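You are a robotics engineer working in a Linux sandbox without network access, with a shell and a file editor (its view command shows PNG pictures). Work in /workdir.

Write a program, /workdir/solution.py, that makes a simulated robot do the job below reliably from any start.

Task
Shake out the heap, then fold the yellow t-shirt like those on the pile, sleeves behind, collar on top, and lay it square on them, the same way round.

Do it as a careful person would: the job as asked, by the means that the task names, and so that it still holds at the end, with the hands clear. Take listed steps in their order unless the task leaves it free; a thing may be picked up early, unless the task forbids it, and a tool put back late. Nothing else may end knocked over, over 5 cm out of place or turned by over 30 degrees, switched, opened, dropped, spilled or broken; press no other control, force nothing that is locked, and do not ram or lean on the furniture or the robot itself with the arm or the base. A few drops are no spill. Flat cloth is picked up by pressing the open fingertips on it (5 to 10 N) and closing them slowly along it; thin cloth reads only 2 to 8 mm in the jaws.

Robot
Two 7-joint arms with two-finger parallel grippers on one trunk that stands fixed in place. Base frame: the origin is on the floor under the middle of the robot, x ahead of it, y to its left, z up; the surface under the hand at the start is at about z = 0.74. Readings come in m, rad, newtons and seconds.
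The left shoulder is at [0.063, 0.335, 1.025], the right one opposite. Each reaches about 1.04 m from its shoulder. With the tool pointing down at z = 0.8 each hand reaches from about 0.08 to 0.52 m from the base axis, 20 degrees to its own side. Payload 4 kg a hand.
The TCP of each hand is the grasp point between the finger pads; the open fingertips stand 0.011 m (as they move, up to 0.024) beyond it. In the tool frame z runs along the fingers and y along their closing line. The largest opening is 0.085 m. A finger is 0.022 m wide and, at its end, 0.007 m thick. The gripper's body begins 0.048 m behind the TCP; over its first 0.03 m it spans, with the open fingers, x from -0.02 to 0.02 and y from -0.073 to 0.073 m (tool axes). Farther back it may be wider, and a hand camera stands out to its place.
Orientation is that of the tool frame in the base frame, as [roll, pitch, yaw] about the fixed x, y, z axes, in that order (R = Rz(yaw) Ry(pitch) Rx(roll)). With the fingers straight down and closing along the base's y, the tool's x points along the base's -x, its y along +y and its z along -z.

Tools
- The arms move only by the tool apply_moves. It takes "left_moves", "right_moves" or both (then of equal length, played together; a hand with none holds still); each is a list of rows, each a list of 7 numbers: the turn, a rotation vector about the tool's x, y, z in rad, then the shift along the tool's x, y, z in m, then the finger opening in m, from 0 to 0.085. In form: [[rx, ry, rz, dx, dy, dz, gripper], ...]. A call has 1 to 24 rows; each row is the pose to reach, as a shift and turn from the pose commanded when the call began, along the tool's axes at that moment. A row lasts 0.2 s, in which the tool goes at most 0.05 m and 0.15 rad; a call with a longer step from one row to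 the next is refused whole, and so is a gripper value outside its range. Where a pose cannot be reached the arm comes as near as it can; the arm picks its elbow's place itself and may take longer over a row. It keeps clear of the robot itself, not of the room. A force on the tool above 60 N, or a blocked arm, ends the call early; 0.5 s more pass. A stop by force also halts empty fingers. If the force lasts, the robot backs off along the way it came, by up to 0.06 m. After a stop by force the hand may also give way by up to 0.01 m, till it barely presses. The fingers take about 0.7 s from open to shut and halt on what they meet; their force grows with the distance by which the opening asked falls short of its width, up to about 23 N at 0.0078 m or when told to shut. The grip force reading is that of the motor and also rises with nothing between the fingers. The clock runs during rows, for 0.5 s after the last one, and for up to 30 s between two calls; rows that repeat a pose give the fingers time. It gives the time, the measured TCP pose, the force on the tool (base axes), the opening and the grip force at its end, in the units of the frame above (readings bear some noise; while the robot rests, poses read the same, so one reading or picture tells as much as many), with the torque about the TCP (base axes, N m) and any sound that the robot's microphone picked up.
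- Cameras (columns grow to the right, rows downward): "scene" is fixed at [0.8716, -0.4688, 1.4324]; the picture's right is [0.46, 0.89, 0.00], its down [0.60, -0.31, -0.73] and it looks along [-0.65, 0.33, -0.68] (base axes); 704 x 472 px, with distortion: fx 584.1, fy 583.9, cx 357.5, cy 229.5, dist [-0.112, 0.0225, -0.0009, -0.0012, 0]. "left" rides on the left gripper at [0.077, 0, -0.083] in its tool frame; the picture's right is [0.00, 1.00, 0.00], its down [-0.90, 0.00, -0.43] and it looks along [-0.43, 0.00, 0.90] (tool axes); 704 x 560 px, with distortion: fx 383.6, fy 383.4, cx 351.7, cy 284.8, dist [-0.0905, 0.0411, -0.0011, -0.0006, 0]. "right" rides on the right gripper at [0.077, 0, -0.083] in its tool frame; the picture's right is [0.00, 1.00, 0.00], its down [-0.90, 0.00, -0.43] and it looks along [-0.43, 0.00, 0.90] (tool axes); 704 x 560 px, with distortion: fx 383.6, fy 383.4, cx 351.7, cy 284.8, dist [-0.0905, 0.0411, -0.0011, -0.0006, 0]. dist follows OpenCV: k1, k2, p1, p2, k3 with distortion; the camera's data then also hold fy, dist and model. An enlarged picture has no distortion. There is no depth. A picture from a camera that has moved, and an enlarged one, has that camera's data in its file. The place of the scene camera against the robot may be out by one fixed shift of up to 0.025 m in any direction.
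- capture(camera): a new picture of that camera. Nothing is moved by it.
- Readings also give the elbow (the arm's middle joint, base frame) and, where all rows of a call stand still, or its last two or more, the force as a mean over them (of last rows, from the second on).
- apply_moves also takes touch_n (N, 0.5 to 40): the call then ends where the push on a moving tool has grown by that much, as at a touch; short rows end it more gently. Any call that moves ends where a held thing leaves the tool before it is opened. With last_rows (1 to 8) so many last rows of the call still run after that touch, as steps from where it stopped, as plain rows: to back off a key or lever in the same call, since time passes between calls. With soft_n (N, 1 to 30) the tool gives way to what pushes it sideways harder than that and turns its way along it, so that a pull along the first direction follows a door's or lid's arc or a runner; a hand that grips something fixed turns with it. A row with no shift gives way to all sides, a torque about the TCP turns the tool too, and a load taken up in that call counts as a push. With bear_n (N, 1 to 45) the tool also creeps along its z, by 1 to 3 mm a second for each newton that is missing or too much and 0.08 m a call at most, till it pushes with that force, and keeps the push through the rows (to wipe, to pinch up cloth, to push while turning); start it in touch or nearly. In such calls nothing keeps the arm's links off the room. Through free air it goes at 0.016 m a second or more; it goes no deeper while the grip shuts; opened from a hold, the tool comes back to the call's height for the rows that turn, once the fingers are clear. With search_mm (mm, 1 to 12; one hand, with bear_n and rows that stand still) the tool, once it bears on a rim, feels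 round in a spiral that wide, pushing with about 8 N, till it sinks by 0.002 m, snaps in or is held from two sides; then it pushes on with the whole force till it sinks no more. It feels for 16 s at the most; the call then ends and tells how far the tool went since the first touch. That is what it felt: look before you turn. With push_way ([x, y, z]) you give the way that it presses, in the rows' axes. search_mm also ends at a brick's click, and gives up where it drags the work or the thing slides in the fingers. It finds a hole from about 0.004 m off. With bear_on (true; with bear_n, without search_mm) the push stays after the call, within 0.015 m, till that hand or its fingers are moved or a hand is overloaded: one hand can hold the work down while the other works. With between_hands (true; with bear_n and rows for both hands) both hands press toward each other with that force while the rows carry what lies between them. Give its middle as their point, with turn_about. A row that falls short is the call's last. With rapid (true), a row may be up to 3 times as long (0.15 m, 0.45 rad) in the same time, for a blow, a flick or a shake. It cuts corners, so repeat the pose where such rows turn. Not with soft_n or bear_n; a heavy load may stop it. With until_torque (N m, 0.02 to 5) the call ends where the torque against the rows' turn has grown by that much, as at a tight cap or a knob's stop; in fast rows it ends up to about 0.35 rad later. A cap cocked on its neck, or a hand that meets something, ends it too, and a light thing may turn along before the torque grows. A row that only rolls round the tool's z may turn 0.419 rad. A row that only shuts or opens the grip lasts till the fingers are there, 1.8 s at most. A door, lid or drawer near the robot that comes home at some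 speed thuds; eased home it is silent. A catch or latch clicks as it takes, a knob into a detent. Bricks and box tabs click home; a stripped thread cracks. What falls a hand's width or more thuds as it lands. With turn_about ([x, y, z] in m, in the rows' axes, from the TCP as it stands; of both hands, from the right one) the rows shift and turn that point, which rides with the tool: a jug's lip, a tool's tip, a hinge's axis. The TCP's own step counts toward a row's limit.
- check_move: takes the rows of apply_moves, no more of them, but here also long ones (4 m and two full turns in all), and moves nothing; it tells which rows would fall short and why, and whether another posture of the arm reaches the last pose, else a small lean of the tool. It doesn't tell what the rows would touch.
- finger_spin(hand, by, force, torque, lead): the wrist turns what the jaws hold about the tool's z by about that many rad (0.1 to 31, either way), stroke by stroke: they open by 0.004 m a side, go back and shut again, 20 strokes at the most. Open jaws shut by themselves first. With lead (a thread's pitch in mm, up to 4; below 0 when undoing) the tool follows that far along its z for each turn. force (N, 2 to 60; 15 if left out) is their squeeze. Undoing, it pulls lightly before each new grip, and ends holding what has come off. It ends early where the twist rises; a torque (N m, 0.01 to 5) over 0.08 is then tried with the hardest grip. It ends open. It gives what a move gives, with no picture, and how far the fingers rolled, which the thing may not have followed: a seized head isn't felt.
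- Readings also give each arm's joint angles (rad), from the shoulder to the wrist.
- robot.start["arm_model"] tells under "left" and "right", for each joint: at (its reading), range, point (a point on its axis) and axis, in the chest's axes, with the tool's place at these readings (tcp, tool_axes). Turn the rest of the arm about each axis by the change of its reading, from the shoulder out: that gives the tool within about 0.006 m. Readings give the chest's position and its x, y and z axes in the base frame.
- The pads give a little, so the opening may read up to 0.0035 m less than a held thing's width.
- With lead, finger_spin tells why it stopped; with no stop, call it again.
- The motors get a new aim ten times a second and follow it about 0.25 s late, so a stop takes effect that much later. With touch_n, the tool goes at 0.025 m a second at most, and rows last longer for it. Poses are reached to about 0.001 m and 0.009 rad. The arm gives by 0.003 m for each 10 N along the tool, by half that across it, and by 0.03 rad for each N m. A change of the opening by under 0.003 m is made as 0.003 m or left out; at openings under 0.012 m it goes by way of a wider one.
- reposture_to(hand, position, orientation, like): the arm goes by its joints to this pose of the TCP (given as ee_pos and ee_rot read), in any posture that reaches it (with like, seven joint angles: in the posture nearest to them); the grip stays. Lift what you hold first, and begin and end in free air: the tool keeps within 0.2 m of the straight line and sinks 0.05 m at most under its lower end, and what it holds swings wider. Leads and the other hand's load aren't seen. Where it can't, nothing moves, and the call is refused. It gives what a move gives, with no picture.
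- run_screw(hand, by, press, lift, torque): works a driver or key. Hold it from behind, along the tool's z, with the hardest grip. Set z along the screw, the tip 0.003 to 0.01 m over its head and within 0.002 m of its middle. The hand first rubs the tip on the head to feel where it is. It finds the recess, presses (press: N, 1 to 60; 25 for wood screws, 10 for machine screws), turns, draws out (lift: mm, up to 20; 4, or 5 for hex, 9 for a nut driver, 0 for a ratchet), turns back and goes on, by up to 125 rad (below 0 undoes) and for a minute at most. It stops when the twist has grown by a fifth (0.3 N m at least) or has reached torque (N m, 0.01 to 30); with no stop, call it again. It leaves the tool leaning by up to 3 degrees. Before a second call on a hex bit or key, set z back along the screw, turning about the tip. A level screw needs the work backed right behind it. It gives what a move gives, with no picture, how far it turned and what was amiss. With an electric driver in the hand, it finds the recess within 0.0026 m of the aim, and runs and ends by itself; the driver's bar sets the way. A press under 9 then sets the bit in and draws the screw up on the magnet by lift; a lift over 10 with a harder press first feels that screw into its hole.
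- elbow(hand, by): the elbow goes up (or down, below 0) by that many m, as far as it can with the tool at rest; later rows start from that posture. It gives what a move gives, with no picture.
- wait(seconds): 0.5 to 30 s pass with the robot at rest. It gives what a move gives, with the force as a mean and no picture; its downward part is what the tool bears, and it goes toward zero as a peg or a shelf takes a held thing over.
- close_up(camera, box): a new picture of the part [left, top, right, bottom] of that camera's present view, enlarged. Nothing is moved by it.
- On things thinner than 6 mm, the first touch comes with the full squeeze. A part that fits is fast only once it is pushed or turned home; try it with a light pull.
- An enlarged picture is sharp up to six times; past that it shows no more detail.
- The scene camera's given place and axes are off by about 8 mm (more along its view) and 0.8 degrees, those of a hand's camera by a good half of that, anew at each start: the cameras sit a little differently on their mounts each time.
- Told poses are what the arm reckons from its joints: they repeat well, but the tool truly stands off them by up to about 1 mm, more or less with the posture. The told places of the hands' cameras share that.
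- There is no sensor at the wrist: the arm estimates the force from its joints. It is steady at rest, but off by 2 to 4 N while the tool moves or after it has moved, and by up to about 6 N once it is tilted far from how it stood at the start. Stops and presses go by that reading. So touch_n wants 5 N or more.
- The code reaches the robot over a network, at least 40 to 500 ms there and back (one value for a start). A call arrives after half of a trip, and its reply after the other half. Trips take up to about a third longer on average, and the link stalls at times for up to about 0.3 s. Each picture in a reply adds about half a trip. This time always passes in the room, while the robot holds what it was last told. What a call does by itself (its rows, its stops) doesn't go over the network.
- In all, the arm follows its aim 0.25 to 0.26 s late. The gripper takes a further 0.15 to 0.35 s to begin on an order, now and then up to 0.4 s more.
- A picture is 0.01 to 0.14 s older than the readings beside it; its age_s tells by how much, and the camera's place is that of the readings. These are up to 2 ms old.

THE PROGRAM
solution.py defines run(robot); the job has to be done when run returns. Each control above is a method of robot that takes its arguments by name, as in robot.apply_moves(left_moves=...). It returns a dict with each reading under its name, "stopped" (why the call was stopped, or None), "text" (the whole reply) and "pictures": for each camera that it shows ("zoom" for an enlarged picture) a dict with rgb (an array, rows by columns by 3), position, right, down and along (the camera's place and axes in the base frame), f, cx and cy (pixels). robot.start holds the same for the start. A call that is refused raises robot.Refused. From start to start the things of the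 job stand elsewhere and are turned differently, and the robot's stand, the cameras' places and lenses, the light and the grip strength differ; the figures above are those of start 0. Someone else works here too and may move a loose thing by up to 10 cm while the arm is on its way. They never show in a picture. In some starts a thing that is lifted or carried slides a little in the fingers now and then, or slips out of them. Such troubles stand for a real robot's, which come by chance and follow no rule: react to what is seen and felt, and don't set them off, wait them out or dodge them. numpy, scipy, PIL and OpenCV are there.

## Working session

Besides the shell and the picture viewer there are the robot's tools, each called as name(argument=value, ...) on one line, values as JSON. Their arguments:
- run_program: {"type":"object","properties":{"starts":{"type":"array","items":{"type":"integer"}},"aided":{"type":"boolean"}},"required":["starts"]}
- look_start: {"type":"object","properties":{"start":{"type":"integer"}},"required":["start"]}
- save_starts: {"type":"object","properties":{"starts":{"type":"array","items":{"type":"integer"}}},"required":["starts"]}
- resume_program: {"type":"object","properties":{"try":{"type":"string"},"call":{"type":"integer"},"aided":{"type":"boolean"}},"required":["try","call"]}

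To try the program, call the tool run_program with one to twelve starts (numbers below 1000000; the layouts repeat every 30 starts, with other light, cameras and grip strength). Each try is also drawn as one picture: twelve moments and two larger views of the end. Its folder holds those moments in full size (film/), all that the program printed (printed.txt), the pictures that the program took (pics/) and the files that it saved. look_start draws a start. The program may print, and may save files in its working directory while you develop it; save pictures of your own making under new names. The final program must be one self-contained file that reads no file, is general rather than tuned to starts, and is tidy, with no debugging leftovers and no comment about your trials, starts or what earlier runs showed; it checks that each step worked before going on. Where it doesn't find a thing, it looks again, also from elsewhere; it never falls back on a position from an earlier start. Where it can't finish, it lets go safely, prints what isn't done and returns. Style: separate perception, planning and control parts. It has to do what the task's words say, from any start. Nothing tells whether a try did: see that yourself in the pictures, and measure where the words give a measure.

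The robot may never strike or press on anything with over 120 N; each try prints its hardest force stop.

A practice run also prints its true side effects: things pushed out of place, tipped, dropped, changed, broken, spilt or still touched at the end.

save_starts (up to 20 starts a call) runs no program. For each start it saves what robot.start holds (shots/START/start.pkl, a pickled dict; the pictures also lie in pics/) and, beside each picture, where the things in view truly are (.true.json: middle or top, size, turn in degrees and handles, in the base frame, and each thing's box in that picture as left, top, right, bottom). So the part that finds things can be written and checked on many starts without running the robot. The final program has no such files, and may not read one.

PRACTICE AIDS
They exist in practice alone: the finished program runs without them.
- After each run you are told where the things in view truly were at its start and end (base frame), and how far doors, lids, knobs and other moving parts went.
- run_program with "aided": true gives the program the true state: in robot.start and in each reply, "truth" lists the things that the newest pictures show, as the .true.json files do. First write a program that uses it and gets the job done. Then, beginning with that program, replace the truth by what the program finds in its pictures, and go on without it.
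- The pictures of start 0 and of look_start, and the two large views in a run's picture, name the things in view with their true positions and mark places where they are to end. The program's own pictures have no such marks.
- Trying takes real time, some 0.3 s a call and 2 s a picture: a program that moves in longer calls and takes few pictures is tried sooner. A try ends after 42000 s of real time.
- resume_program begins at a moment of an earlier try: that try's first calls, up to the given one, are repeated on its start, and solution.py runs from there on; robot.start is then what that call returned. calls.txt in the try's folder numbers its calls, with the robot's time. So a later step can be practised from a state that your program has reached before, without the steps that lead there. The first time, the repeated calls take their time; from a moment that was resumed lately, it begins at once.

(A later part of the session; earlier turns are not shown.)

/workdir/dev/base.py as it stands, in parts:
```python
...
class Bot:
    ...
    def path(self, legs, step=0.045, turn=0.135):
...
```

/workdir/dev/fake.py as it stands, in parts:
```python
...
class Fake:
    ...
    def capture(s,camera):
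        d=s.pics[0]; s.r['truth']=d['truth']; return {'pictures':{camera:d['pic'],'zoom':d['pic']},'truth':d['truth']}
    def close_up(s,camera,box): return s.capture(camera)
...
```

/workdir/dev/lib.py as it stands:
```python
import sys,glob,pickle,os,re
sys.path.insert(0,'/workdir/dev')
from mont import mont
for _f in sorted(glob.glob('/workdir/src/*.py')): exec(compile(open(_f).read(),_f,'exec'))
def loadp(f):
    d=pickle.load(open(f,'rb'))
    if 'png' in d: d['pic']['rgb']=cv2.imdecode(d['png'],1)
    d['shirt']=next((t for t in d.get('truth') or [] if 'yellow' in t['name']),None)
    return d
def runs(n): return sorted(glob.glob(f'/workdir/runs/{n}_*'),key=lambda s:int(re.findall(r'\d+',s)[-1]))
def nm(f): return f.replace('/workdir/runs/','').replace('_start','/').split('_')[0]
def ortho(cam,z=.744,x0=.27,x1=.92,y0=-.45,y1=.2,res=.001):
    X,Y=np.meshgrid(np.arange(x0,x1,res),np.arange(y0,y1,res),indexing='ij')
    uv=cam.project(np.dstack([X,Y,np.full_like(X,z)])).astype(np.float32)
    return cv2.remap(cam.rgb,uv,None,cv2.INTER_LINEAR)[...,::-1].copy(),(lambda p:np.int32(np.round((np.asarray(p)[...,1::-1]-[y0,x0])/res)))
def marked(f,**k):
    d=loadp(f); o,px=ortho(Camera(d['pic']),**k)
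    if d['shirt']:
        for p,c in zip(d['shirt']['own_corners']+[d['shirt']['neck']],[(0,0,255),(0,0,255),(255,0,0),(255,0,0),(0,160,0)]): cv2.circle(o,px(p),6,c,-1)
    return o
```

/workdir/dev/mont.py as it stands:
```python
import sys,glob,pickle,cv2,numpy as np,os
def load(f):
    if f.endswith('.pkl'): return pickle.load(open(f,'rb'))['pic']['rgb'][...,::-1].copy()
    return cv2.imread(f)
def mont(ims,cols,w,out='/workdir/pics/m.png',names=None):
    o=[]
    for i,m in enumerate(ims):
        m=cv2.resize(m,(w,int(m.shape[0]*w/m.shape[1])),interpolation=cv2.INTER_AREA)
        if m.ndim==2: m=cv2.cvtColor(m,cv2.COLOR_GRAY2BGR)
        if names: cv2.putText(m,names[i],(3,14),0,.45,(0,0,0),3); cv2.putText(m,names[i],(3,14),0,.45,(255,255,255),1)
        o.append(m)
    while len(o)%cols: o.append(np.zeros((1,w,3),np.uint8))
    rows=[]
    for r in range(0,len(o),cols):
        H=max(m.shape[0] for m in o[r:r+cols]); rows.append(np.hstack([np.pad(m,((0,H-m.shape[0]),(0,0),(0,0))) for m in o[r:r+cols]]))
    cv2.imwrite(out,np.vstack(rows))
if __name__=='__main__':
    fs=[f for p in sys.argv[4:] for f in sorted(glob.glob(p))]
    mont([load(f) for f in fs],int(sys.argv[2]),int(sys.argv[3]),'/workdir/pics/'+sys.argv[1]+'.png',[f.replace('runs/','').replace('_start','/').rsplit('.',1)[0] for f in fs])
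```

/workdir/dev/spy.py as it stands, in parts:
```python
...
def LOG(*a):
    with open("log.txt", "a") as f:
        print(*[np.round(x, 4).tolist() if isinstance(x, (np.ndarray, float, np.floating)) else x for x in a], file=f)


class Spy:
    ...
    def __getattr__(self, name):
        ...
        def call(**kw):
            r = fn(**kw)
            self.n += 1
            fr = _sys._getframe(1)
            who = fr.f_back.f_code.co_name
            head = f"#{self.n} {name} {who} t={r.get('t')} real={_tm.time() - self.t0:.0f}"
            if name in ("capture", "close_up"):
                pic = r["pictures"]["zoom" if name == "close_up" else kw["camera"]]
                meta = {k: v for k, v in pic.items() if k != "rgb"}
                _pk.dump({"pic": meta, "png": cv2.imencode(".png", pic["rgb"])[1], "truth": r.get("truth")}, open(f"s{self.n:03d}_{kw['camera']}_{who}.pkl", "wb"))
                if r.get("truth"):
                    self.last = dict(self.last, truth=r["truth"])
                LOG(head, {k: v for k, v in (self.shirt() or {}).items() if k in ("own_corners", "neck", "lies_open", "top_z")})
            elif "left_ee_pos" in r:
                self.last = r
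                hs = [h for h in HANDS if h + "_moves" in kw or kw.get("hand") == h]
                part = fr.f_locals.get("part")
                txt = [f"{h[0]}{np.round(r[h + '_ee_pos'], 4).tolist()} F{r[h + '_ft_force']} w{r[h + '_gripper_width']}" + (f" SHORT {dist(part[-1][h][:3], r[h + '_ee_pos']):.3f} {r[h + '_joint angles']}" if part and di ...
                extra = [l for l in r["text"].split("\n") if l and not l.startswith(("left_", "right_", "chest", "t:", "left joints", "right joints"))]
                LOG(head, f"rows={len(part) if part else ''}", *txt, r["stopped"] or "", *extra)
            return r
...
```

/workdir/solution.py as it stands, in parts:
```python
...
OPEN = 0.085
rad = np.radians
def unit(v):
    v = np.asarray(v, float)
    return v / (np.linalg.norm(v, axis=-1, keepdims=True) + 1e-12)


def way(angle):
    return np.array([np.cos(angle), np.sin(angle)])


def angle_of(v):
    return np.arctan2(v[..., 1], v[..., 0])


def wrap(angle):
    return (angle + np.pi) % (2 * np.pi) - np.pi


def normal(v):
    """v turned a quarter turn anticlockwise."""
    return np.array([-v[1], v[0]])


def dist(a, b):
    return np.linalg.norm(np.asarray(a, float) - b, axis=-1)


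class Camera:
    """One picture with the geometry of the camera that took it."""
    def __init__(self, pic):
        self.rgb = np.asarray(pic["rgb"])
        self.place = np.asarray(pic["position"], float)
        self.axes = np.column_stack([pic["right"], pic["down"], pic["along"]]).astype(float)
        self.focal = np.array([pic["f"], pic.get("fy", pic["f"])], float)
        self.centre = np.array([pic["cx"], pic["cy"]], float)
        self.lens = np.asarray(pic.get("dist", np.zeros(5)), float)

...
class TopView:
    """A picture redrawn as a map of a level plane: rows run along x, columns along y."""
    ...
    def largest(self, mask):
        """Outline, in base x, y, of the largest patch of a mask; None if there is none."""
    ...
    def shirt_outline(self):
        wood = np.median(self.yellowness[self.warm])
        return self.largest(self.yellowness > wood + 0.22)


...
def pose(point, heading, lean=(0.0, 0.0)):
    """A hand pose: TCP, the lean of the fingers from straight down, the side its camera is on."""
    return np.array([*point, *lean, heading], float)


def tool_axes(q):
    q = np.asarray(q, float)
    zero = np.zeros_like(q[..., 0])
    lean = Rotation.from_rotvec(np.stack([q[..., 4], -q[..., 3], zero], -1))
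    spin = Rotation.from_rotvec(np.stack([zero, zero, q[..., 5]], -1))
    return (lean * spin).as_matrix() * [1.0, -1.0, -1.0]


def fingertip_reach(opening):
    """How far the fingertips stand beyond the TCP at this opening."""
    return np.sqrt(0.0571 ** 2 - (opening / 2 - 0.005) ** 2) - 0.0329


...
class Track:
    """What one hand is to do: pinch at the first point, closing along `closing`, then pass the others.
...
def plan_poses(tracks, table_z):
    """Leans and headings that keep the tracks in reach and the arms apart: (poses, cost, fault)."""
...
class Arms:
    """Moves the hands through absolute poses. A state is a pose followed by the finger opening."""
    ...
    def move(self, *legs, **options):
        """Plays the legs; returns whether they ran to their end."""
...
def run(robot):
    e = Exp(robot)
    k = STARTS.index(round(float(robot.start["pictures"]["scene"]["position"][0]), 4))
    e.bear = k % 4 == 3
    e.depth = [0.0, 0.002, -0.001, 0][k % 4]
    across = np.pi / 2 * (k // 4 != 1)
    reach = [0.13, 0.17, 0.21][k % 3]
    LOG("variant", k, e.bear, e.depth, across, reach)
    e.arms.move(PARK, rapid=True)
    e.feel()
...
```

```bash
cd /workdir; cat > src/15_things.py <<'E'


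class Frame:
    """A shirt's own axes on the table: v runs towards the collar, u across."""

    def __init__(self, origin, angle):
        self.origin = np.asarray(origin, float)
        self.angle = angle
        self.v = way(angle)
        self.u = -normal(self.v)

    def to_table(self, uv):
        return self.origin + np.asarray(uv, float) @ [self.u, self.v]

    def to_own(self, xy):
        return (np.asarray(xy, float) - self.origin) @ np.transpose([self.u, self.v])


class Box(Frame):
    """The rectangle round a folded shirt, with its origin in the middle."""

    def __init__(self, outline, angle):
        super().__init__((0, 0), angle)
        own = self.to_own(outline)
        self.origin = self.to_table((own.min(0) + own.max(0)) / 2)
        self.width, self.length = np.ptp(own, axis=0)
        self.outline = outline


def edge_angle(outline):
    """The direction, up to quarter turns, that most of an outline's edges follow."""
    chords = angle_of(np.roll(outline, -20, 0) - np.roll(outline, 20, 0))
    angle = np.angle(np.exp(4j * chords).sum()) / 4
    for _ in range(3):
        off = wrap(4 * (chords - angle)) / 4
        angle += np.average(off, weights=np.exp(-(off / rad(8)) ** 2) + 1e-9)
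    return angle


def find_pile(view):
    """The top shirt of the pile. Its collar is at the end that fills its rectangle less."""
    outline = view.largest(view.blue & (view.xy[..., 1] < 0.1))
    if outline is None:
        return None
    boxes = [Box(outline, edge_angle(outline) + k * np.pi / 2) for k in range(4)]

    def hollow(box):
        u, v = box.to_own(outline).T
        return box.length / 2 - v[(v > 0) & (np.abs(u) < 0.42 * box.width)].mean()

    return max((box for box in boxes if box.length >= box.width), key=hollow)
E
cat > dev/e4.py <<'E'


PARK = {"left": pose([0.40, 0.32, 1.02], rad(-40)), "right": pose([0.45, -0.13, 1.30], 0, (rad(19), 0))}
UP = np.array([0, 0, 1.0, 0, 0, 0])
TAB = 0.028


class Exp:
    def __init__(self, robot):
        self.robot, self.arms = robot, Arms(robot)
        self.z = 0.74

    def look(self, z=0.004):
        self.arms.move({**PARK, "grip": OPEN}, rapid=True)
        self.cam = Camera(self.robot.close_up(camera="right", box=[130, 10, 574, 363])["pictures"]["zoom"])
        self.view = TopView(self.cam, self.z + z)
        return self.view.shirt_outline()

    def look_pile(self):
        self.arms.move({"right": pose([0.43, -0.56, 1.10], 0, (rad(19), 0)), "grip": OPEN}, rapid=True)
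        return TopView(Camera(self.robot.close_up(camera="right", box=[130, 10, 574, 363])["pictures"]["zoom"]), 0.778)

    def at(self, q, opening, height, back):
        ax = tool_axes(q)
        tip = q[:3] + fingertip_reach(0) * ax[:, 2]
        tip[2] = self.z + height + 0.011 * abs(ax[2, 0])
        tip[:2] -= back
        return np.r_[tip - fingertip_reach(opening) * ax[:, 2], q[3:]]

    def pinch(self, Q, T, gap=0.034, height=0.001):
        a = self.arms
        def at(w, z):
            out = {}
            for h, q in Q.items():
                y = tool_axes(q[0])[:2, 1]
                out[h] = self.at(q[0], w, z, w / 2 * y * np.sign(y @ way(T[h].closing)))
            return out
        a.move({**at(gap, 0.12), "grip": gap}, rapid=True)
        a.move(at(gap, height + 0.02), {**at(gap, height), "rows": 2}, {**at(gap * .95, height), "grip": gap * .75}, *[{**at(gap * (s + .2), height), "grip": gap * s} for s in (0.55, 0.36, 0)], {**at(0.003, height), "rows": 3})

    def release(self, Q, onward):
        a = self.arms
        a.move({**{h: a.state[h] for h in Q}, "grip": 0.03}, {h: a.state[h][:6] + np.r_[0.025 * onward, 0.012, 0, 0, 0] for h in Q}, {h: a.state[h][:6] + np.r_[0.04 * onward, 0.09, 0, 0, 0] for h in Q})

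    def best(self, options):
        r = [(plan_poses(T, self.z), T) for T in options]
        (Q, c, f), T = min(r, key=lambda x: x[0][1])
        LOG("plan", c, f, *[np.degrees(q[[0, -1], 3:]).round() for q in Q.values()])
        return Q, T

    def either(self, a, b):
        return [{"left": a, "right": b}, {"left": b, "right": a}]

    def lay(self, grips, body, flip, width, targets, hang):
        opts = []
        m = (grips[0][0] + grips[1][0]) / 2
        for end, toward in targets:
            turn = wrap(toward - angle_of(body) - (0 if flip else np.pi))
            start = end - (hang + 0.03) * way(toward)
            tr = []
            for p, c in grips:
                o = way(angle_of(p - m) + turn) * width / 2
                half = way(angle_of(p - m) + turn / 2) * width / 2
                tr.append(Track([[*p, 0], [*(p + 0.03 * body), 0.1], [*((m + start) / 2 + half), hang * 0.95], [*(start + o), hang + 0.05], [*(start + 0.2 * (end - start) + o), hang * 0.65], [*(start + 0.6 * (end - start) + o), hang * 0.22], [*(end + o), 0.008]], c, np.array([0, 0, .5, 1, 1, 1, 1]) * turn, slack=rad(25)))
            opts += self.either(*tr)
        Q, T = self.best(opts)
        self.pinch(Q, T)
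        leg = lambda i, **k: {**{h: q[i] for h, q in Q.items()}, **k}
        self.arms.move(leg(1, step=0.05), leg(2, step=0.06), leg(3, step=0.05), {"rows": 3}, rapid=True)
        for c in ("left", "right"):
            self.robot.capture(camera=c)
        self.arms.move(leg(4), leg(5), leg(6))
        pts = T["right"].points
        self.release(Q, unit(pts[-1, :2] - pts[-2, :2]))

    def fold(self, grips, line_point, over, land, rise=0.85, gap=0.034, height=0.001):
        tr = []
        for p, c in grips:
            r = (line_point - p) @ over
            tr.append(Track([[*(p + over * r * (1 - np.cos(a))), rise * r * np.sin(a) + land * a / np.pi] for a in np.linspace(0, np.pi, 7)], c, slack=rad(20)))
        Q, T = self.best(self.either(*tr))
        self.pinch(Q, T, gap, height)
        legs = [{**{h: q[i] for h, q in Q.items()}, "step": 0.035} for i in range(1, 7)]
        self.arms.move(*legs)
        self.robot.capture(camera="scene")
        self.release(Q, over)


def body_frame(o, F):
    for _ in range(2):
        u, v = F.to_own(o).T
        lines = [np.polyfit(v[k], u[k], 1) for k in ((s * u > 0.08) & (v > 0.04) & (v < 0.2) for s in (1, -1))]
        a, b = (lines[0] + lines[1]) / 2
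        hem = np.median(v[(np.abs(u) < 0.1) & (v < 0.1)])
        F = Frame(F.to_table([a * hem + b, hem]), F.angle - np.arctan(a))
    return F


def side_fold(e, o, F, s, half=0.092):
    own = F.to_own(o)
    u, v = s * own[:, 0], own[:, 1]
    edge = np.median(u[(u > 0.1) & (v > 0.015) & (v < 0.06)])
    sleeve = own[(u > u.max() - 0.022)]
    tipv = sleeve[:, 1].mean()
    g = [(F.to_table([s * (edge - TAB), 0.025]), angle_of(-s * F.u)), (F.to_table([s * (u.max() - TAB - 0.008), tipv]), angle_of(-s * F.u))]
    e.fold(g, F.to_table([s * half, 0]), -s * F.u, 0.012)


def cross_fold(e, o, F, length=0.222):
    u, v = F.to_own(o).T
    top = v.max()
    k = (v > top - 0.08) & (v < top - 0.03)
    g = []
    for uu in (u[k].max() - 0.022, u[k].min() + 0.022):
        g.append((F.to_table([uu, v[np.abs(u - uu) < 0.004].max() - 0.03]), F.angle + np.pi))
    e.fold(g, F.to_table([0, top - length]), -F.v, 0.02, height=0.003)


def carry_fold_end(e, B, pile, hang=0.24):
    p = B.to_table([0, -B.length / 2 + 0.03])
    turn = wrap(pile.angle - B.angle)
    L = B.length
    end = pile.to_table([0, -L / 2 + 0.03])
    T = {"right": Track([[*p, 0], [*(p + 0.02 * B.v), 0.1], [*(p + 0.1 * B.v), hang + 0.03], [*(end + (L - 0.04) * pile.v), hang + 0.04], [*(end + (L - 0.06) * pile.v), 0.042 + L - 0.04], [*(end + 0.08 * pile.v), 0.042 + 0.08], [*end, 0.042 + 0.012]], B.angle, np.array([0, 0, 0, 1, 1, 1, 1]) * turn, slack=rad(3))}
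    Q, T = e.best([T])
    e.pinch(Q, T, 0.04, 0.003)
    leg = lambda i, **k: {**{h: q[i] for h, q in Q.items()}, **k}
    e.arms.move(leg(1), leg(2), {**leg(3), "left": pose([0.5, -0.15, 0.95], rad(-80), rad(80) * way(rad(-80)))}, {"rows": 3})
    e.robot.capture(camera="left")
    e.arms.move(leg(4, step=0.03), leg(5, step=0.03))
    e.robot.capture(camera="left")
    e.arms.move(leg(6, step=0.03))
    e.robot.capture(camera="left")
    e.release(Q, -pile.v)


def hem_grips(o, body):
    F = Frame(o.mean(0), angle_of(body))
    own = F.to_own(o)
    own = own[own[:, 1] < -0.03]
    c = [F.to_table(own[(s * own[:, 0] - own[:, 1]).argmax()]) for s in (1, -1)]
    along = unit(c[1] - c[0])
    body = normal(along) * np.sign(normal(along) @ body)
    g = []
    for p, s in zip(c, (1, -1)):
        inward = unit(body + 0.6 * s * along)
        g.append((p + 0.032 * inward, angle_of(inward)))
    return g, body


def run(robot):
    e = Exp(robot)
    flip = abs(robot.start["pictures"]["zoom"]["position"][0]) > 0 and robot.start["t"] > 150
    o = e.look()
    g, body = hem_grips(o, np.array([-1.0, 0]))
    e.lay(g, body, flip, dist(g[0][0], g[1][0]), [(np.array([0.565, 0.075]), rad(88))], 0.385)
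    o = e.look()
    F = body_frame(o, Frame([0.565, 0.10], rad(268)))
    for s in (1, -1):
        side_fold(e, o, F, s)
        o = e.look()
    cross_fold(e, o, F)
    o = e.look(0.01)
    a = edge_angle(o)
    B = Box(o, a + np.pi / 2 * np.round(wrap(F.angle + np.pi - a) / (np.pi / 2)))
    LOG("bundle", B.width, B.length)
    pile = find_pile(e.look_pile())
    carry_fold_end(e, B, pile)
    e.look_pile()
    robot.capture(camera="left")
E
sed -i 's/flip = abs.*/flip = robot.start["t"] > 150/; s/    e = Exp(robot)$/    robot.start = robot.wait(seconds=0.5)\n    e = Exp(robot)/' dev/e4.py
sed -i 's/if l and not l.startswith(("left_"/if l and not l.startswith(("stopped", "left_"/; s/r\["stopped"\] or ""/(r["stopped"] or "")[:110]/' dev/spy.py
cat src/*.py dev/e4.py dev/spy.py > solution.py
python3 - <<'E'
import sys,json; sys.path.insert(0,'/workdir/dev')
from lib import *
for i in range(20):
    d=pickle.load(open(f'shots/{i}/start.pkl','rb')); t=[x for x in json.load(open(f'shots/{i}/pics/000_right.true.json'))['things'] if 'blue' in x['name']][0]
    P=find_pile(TopView(Camera(d['pictures']['right']),.778))
    print(i,((P.origin-t['centre'][:2])*1000).round(),round(np.degrees(wrap(P.angle-rad(t['yaw']+90))),1),round(P.width,3),round(P.length,3),end=' | ')
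# dry run with a synthetic outline
import fake,importlib.util
sp=importlib.util.spec_from_file_location('s','/workdir/solution.py'); m=importlib.util.module_from_spec(sp); sp.loader.exec_module(m)
os.chdir('/tmp/fake'); open('log.txt','w')
fk=fake.Fake([loadp('/workdir/runs/005_start10/s046_right_run.pkl')]); fk.wait=lambda seconds:fk.r
H=np.array([[0,0],[.16,0],[.16,.23],[.2,.22],[.26,.31],[.16,.37],[.06,.4],[0,.385]]);H=np.vstack([H,H[::-1]*[-1,1]])
D=np.vstack([np.linspace(a,b,int(dist(a,b)/.0015)+1) for a,b in zip(H,H[1:])]); seq=[None]+[Frame([.565,.1],rad(268)).to_table(D)]*3+[Frame([.565,.1],rad(268)).to_table(np.clip(D,[-.095,0],[.095,.22]))]
orig=m.Exp.look
def lk(s,z=0.004):
    o=orig(s,z); n=seq.pop(0); return o if n is None else n
m.Exp.look=lk; m.run(fk); print(); print(os.popen('grep -e plan -e bundle log.txt').read())
E
```

```text
0 [-2. -2.] 0.3 0.176 0.214 | 1 [-4.  9.] 0.8 0.172 0.21 | 2 [-9. -0.] 0.6 0.178 0.216 | 3 [-12.   7.] 0.3 0.177 0.214 | 4 [-8.  0.] 0.5 0.172 0.209 | 5 [3. 6.] 0.9 0.176 0.215 | 6 [-13.   1.] 0.7 0.175 0.213 | 7 [-4. -1.] 0.5 0.177 0.211 | 8 [-1.  4.] 1.0 0.18 0.218 | 9 [-9. -2.] 0.4 0.175 0.213 | 10 [-6.  1.] 178.7 0.182 0.217 | 11 [-10.   2.] 0.7 0.173 0.21 | 12 [-10.  -1.] 1.4 0.179 0.217 | 13 [-10.   2.] 0.6 0.176 0.216 | 14 [-9. -5.] 0.7 0.176 0.214 | 15 [-10.   4.] 0.3 0.172 0.208 | 16 [-0.  1.] 0.5 0.178 0.214 | 17 [1. 1.] 0.1 0.174 0.211 | 18 [-4.  6.] 0.2 0.174 0.211 | 19 [-16.  -4.] -0.1 0.172 0.208 | 
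plan 0.1239 0.0051 [[2.0, -3.0, -59.0], [0.0, -4.0, 29.0]] [[0.0, 1.0, 59.0], [9.0, 6.0, 147.0]]
plan 0.0036 0.0004 [[-0.0, -0.0, -92.0], [0.0, 0.0, -92.0]] [[-0.0, -6.0, -93.0], [-0.0, -0.0, -93.0]]
plan 0.0328 0.0011 [[-0.0, -0.0, -92.0], [0.0, 0.0, -92.0]] [[3.0, 14.0, -102.0], [0.0, 1.0, -102.0]]
plan 0.0476 0.0004 [[3.0, -0.0, -182.0], [-0.0, -0.0, -182.0]] [[5.0, -0.0, -2.0], [18.0, 10.0, -2.0]]
bundle 0.1927 0.2223
plan 0.0 0.0 [[-0.0, 0.0, 179.0], [0.0, 0.0, 97.0]]
```

resume_program(try="005_start10", call=46, aided=true)

```text
start 10: the program ran to its end; ended at 307 s after 47 calls; force stops 0; side effects: none; picture: runs/006_start10/film.png
truly, at the start (base frame, m): yellow t-shirt middle [0.477, -0.287, 0.767], its own corners (two of the hem, then the upper outer ends) [[0.48, -0.297, 0.741], [0.493, -0.24, 0.741], [0.503, -0.201, 0.742], [0.455, -0.376, 0.741]], the middle of its top edge [0.558, -0.216, 0.743], 24% lying open; folded blue t-shirt middle [0.453, -0.568, 0.771], turned -76.0 degrees; folded red t-shirt middle [0.464, -0.565, 0.75], turned -78.0 degrees
truly, at the end (base frame, m): yellow t-shirt middle [0.467, -0.563, 0.808], its own corners (two of the hem, then the upper outer ends) [[0.47, -0.519, 0.791], [0.52, -0.627, 0.792], [0.445, -0.583, 0.805], [0.514, -0.606, 0.81]], the middle of its top edge [0.535, -0.584, 0.783], 20% lying open; folded blue t-shirt middle [0.453, -0.568, 0.771], turned -76.0 degrees; folded red t-shirt middle [0.464, -0.565, 0.75], turned -78.0 degrees
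```

```bash
cd /workdir; ls runs | tail -2
```

```text
005_start9
006_start10
```

```bash
cd /workdir; ls runs/006_start10; cut -c1-200 runs/006_start10/log.txt | grep -v own_corners | tail -42; python3 - <<'E'
import sys; sys.path.insert(0,'/workdir/dev')
from lib import *
fs=sorted(glob.glob('runs/006_start10/s*.pkl'))
mont([loadp(f)['pic']['rgb'][...,::-1].copy() for f in fs],4,480,names=[f[-22:] for f in fs])
E
```

```text
calls.txt
film
film.png
log.txt
pics
printed.txt
s003_right_run.pkl
s007_left_run.pkl
s008_right_run.pkl
s012_right_run.pkl
s016_scene_side_fold.pkl
s019_right_run.pkl
s023_scene_side_fold.pkl
s026_right_run.pkl
s030_scene_cross_fold.pkl
s033_right_run.pkl
s035_right_run.pkl
s039_left_run.pkl
s041_left_run.pkl
s043_left_run.pkl
s046_right_run.pkl
s047_left_run.pkl
solution.py
#1 wait run t=156.0 real=1 rows= 
#2 apply_moves look t=157.3 real=2 rows=1 l[0.3999, 0.3207, 1.0193] F[0.1, 0.9, 3.3] w0.0847 r[0.4502, -0.13, 1.3003] F[0.4, -0.9, -1.2] w0.0852 
plan 0.2617 0.002 [[6.0, -9.0, 122.0], [7.0, -10.0, 29.0]] [[0.0, 0.0, 59.0], [1.0, 1.0, -33.0]]
#4 apply_moves pinch t=165.4 real=11 rows=8 l[0.6591, 0.0246, 0.8851] F[-0.9, 2.4, 1.9] w0.0343 r[0.6644, -0.2766, 0.8848] F[-0.5, -0.3, -0.5] w0.0343 
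#5 apply_moves pinch t=174.2 real=64 rows=12 l[0.6465, 0.019, 0.7678] F[0.5, 1.9, 4.9] w0.0024 r[0.6505, -0.2699, 0.7663] F[0.5, -0.8, 3.4] w0.0029 
#6 apply_moves lay t=178.8 real=114 rows=17 l[0.6767, -0.3306, 1.1842] F[0.0, 0.9, 2.1] w0.0024 r[0.4101, -0.3327, 1.198] F[0.8, 0.0, -0.3] w0.0029 
#9 apply_moves lay t=187.7 real=221 rows=16 l[0.7051, 0.0732, 0.7705] F[0.1, -0.3, 3.7] w0.0024 r[0.4236, 0.0795, 0.7717] F[-0.8, -0.3, -0.3] w0.0029 
#10 apply_moves release t=190.8 real=247 rows=4 l[0.7076, 0.1121, 0.8597] F[-0.9, 0.7, 1.1] w0.0305 r[0.4251, 0.1182, 0.8612] F[0.5, -0.3, 0.4] w0.0295 
#11 apply_moves look t=194.0 real=250 rows=5 l[0.4004, 0.3201, 1.0209] F[0.5, 0.0, 1.7] w0.0852 r[0.4491, -0.131, 1.2989] F[-1.4, -0.4, -0.4] w0.0852 
plan 0.0011 0.0003 [[-0.0, 0.0, 92.0], [0.0, 0.0, 92.0]] [[0.0, -3.0, 91.0], [0.0, -0.0, 91.0]]
#13 apply_moves pinch t=201.8 real=260 rows=7 l[0.4318, 0.0544, 0.8834] F[-0.3, 1.2, 3.2] w0.0341 r[0.3618, -0.2219, 0.884] F[0.7, -0.3, 0.1] w0.0336 
#14 apply_moves pinch t=206.5 real=310 rows=12 l[0.4471, 0.0534, 0.7672] F[-1.0, 0.6, 6.2] w0.0029 r[0.3751, -0.2207, 0.7668] F[0.2, -0.4, 3.5] w0.0031 
#15 apply_moves fold t=210.1 real=355 rows=12 l[0.5321, 0.0563, 0.7752] F[-0.9, 1.0, 6.0] w0.0029 r[0.6208, -0.2178, 0.7752] F[-0.4, 0.0, 0.6] w0.0031 
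#17 apply_moves release t=214.0 real=401 rows=4 l[0.5716, 0.0556, 0.8635] F[0.2, 1.1, 1.6] w0.0295 r[0.6602, -0.2172, 0.8644] F[0.8, 0.8, -0.2] w0.03 
#18 apply_moves look t=218.1 real=404 rows=7 l[0.4, 0.3207, 1.0193] F[0.0, 0.1, 2.8] w0.0852 r[0.4495, -0.1312, 1.2989] F[0.1, -0.3, -1.0] w0.0852 
plan 0.0429 0.0013 [[0.0, -4.0, 92.0], [0.0, -0.0, 92.0]] [[3.0, 15.0, 79.0], [0.0, 1.0, 79.0]]
#20 apply_moves pinch t=227.0 real=416 rows=7 l[0.7317, 0.0661, 0.8831] F[-0.1, 0.8, 2.2] w0.0343 r[0.7923, -0.2164, 0.8849] F[0.5, -1.2, -0.9] w0.0343 
#21 apply_moves pinch t=231.4 real=461 rows=12 l[0.7175, 0.0636, 0.7677] F[1.4, -1.6, 6.6] w0.0031 r[0.7787, -0.214, 0.7685] F[0.9, -0.9, 1.8] w0.0031 
#22 apply_moves fold t=234.9 real=508 rows=12 l[0.6335, 0.059, 0.7749] F[0.8, -0.2, 4.3] w0.0029 r[0.5872, -0.2122, 0.7763] F[1.2, -0.6, 2.5] w0.0031 
#24 apply_moves release t=238.3 real=556 rows=4 l[0.5927, 0.0581, 0.8641] F[1.4, 0.4, 2.7] w0.03 r[0.5469, -0.2138, 0.8654] F[0.3, -1.5, -0.5] w0.0305 
#25 apply_moves look t=241.7 real=560 rows=7 l[0.4001, 0.3211, 1.0193] F[0.1, 0.2, 2.8] w0.0852 r[0.4503, -0.1292, 1.3] F[0.1, 0.3, -1.1] w0.0852 
plan 0.1108 0.0002 [[24.0, 1.0, -177.0], [3.0, -8.0, -177.0]] [[-6.0, 0.0, -4.0], [-1.0, 9.0, -4.0]]
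#27 apply_moves pinch t=251.0 real=571 rows=7 l[0.5183, -0.2956, 0.8848] F[-0.7, 0.5, 2.5] w0.0336 r[0.6661, -0.3059, 0.8852] F[0.4, 0.3, 0.6] w0.0341 
#28 apply_moves pinch t=259.9 real=634 rows=12 l[0.5154, -0.2824, 0.7711] F[0.5, -0.4, 5.8] w0.0 r[0.6666, -0.2876, 0.7682] F[0.4, 0.0, 1.4] w0.0031 
#29 apply_moves fold t=264.9 real=680 rows=18 l[0.5137, 0.063, 0.7833] F[1.3, -0.2, 2.5] w0.0 r[0.6528, 0.0709, 0.7817] F[0.5, -0.7, -0.2] w0.0031 
#31 apply_moves release t=269.3 real=716 rows=4 l[0.5124, 0.1035, 0.873] F[0.6, 0.5, 2.5] w0.03 r[0.6517, 0.1098, 0.8704] F[1.0, 0.4, -0.1] w0.0305 
#32 apply_moves look t=273.2 real=719 rows=7 l[0.4004, 0.3196, 1.0202] F[1.7, -0.2, 3.5] w0.0852 r[0.4509, -0.1283, 1.3008] F[-1.0, -1.4, -0.5] w0.0852 
bundle 0.1924 0.2143
#34 apply_moves look_pile t=277.8 real=723 rows=5 r[0.4299, -0.5581, 1.1006] F[-0.2, -0.6, -0.8] w0.0852 
plan 0.0002 0.0 [[0.0, 0.0, 3.0], [0.0, 0.0, -76.0]]
#36 apply_moves pinch t=282.4 real=728 rows=5 r[0.5998, -0.1064, 0.8822] F[-0.1, -0.8, -0.2] w0.0401 
#37 apply_moves pinch t=285.9 real=760 rows=12 r[0.6018, -0.0866, 0.7685] F[0.9, -2.6, 3.1] w0.0036 
#38 apply_moves carry_fold_end t=292.7 real=827 rows=24 l[0.4987, -0.1502, 0.9494] F[0.6, -0.3, 5.7] w0.0852 r[0.5491, -0.5392, 1.0428] F[0.2, -0.2, -0.9] w0.0036 
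#40 apply_moves carry_fold_end t=296.0 real=860 rows=7 r[0.4552, -0.5656, 0.8863] F[-0.2, -0.2, -0.4] w0.0036 
#42 apply_moves carry_fold_end t=298.6 real=892 rows=4 r[0.3783, -0.5847, 0.8179] F[0.5, -0.5, 1.8] w0.0036 
#44 apply_moves release t=302.0 real=932 rows=4 r[0.3397, -0.5943, 0.9079] F[0.0, -0.3, -0.2] w0.0305 
#45 apply_moves look_pile t=304.5 real=939 rows=4 r[0.4308, -0.5594, 1.1006] F[-0.2, 0.0, 0.6] w0.0852 
```

View /workdir/pics/m.png

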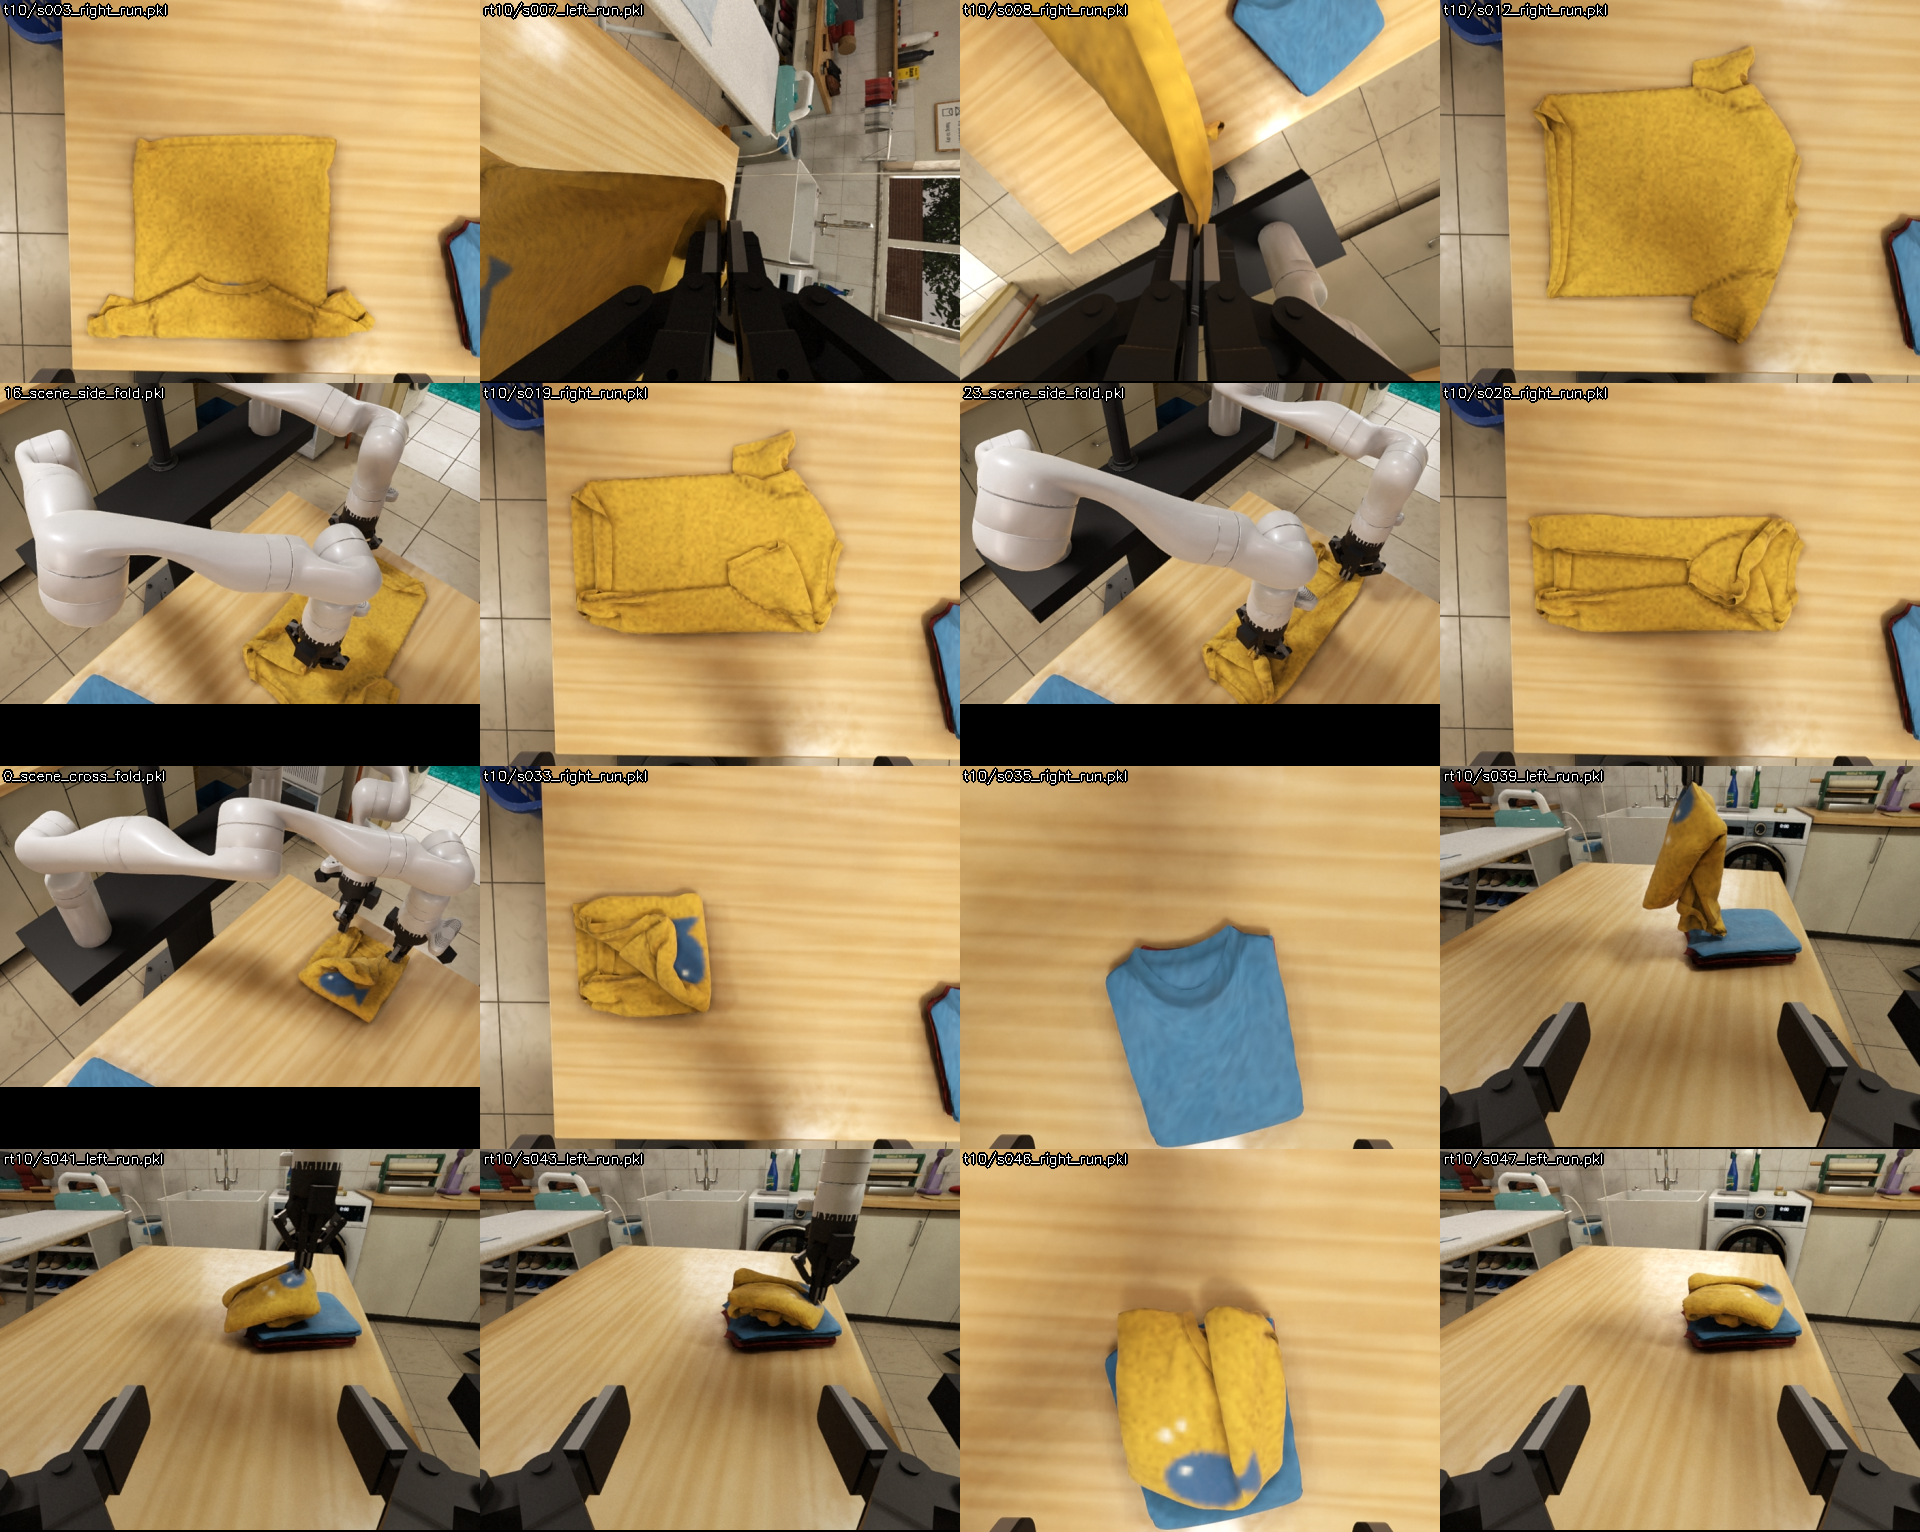

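```bash
cd /workdir; python3 - <<'E'
import sys; sys.path.insert(0,'/workdir/dev')
from lib import *
ims=[]
for n in (12,26):
    f=f'runs/006_start10/s0{n}_right_run.pkl'
    o=marked(f,x0=.3,x1=.88,y0=-.4,y1=.15,res=.0006)
    for k in range(1,6):
        c=int(k*.1/.0006); cv2.line(o,(0,c),(2000,c),(255,0,0),1); cv2.line(o,(c,0),(c,2000),(255,0,0),1)
    ims.append(o); print(loadp(f)['shirt'])
mont(ims,2,916)
E
cat runs/006_start10/calls.txt | sed -n '44,50p;$p'
```

```text
{'name': 'yellow t-shirt', 'centre': [0.583, -0.123, 0.745], 'corners': [[0.734, 0.078, 0.753], [0.419, 0.087, 0.746], [0.351, -0.24, 0.751], [0.805, -0.238, 0.755]], 'top_z': 0.772, 'own_corners': [[0.415, 0.079, 0.751], [0.705, 0.087, 0.759], [0.791, -0.242, 0.748], [0.351, -0.24, 0.751]], 'lies_open': 0.9, 'neck': [0.595, -0.313, 0.743]}
{'name': 'yellow t-shirt', 'centre': [0.59, -0.119, 0.748], 'corners': [[0.677, 0.11, 0.746], [0.518, 0.091, 0.746], [0.508, -0.291, 0.766], [0.668, -0.306, 0.752]], 'top_z': 0.778, 'own_corners': [[0.557, 0.092, 0.771], [0.643, 0.093, 0.745], [0.552, -0.227, 0.777], [0.639, -0.23, 0.753]], 'lies_open': 0.5, 'neck': [0.593, -0.314, 0.742]}
44 152.8 s apply_moves
45 153.3 s capture
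46 154.2 s close_up
47 156.0 s wait
48 157.3 s apply_moves
49 157.9 s close_up
50 165.4 s apply_moves
93 306.3 s capture
```

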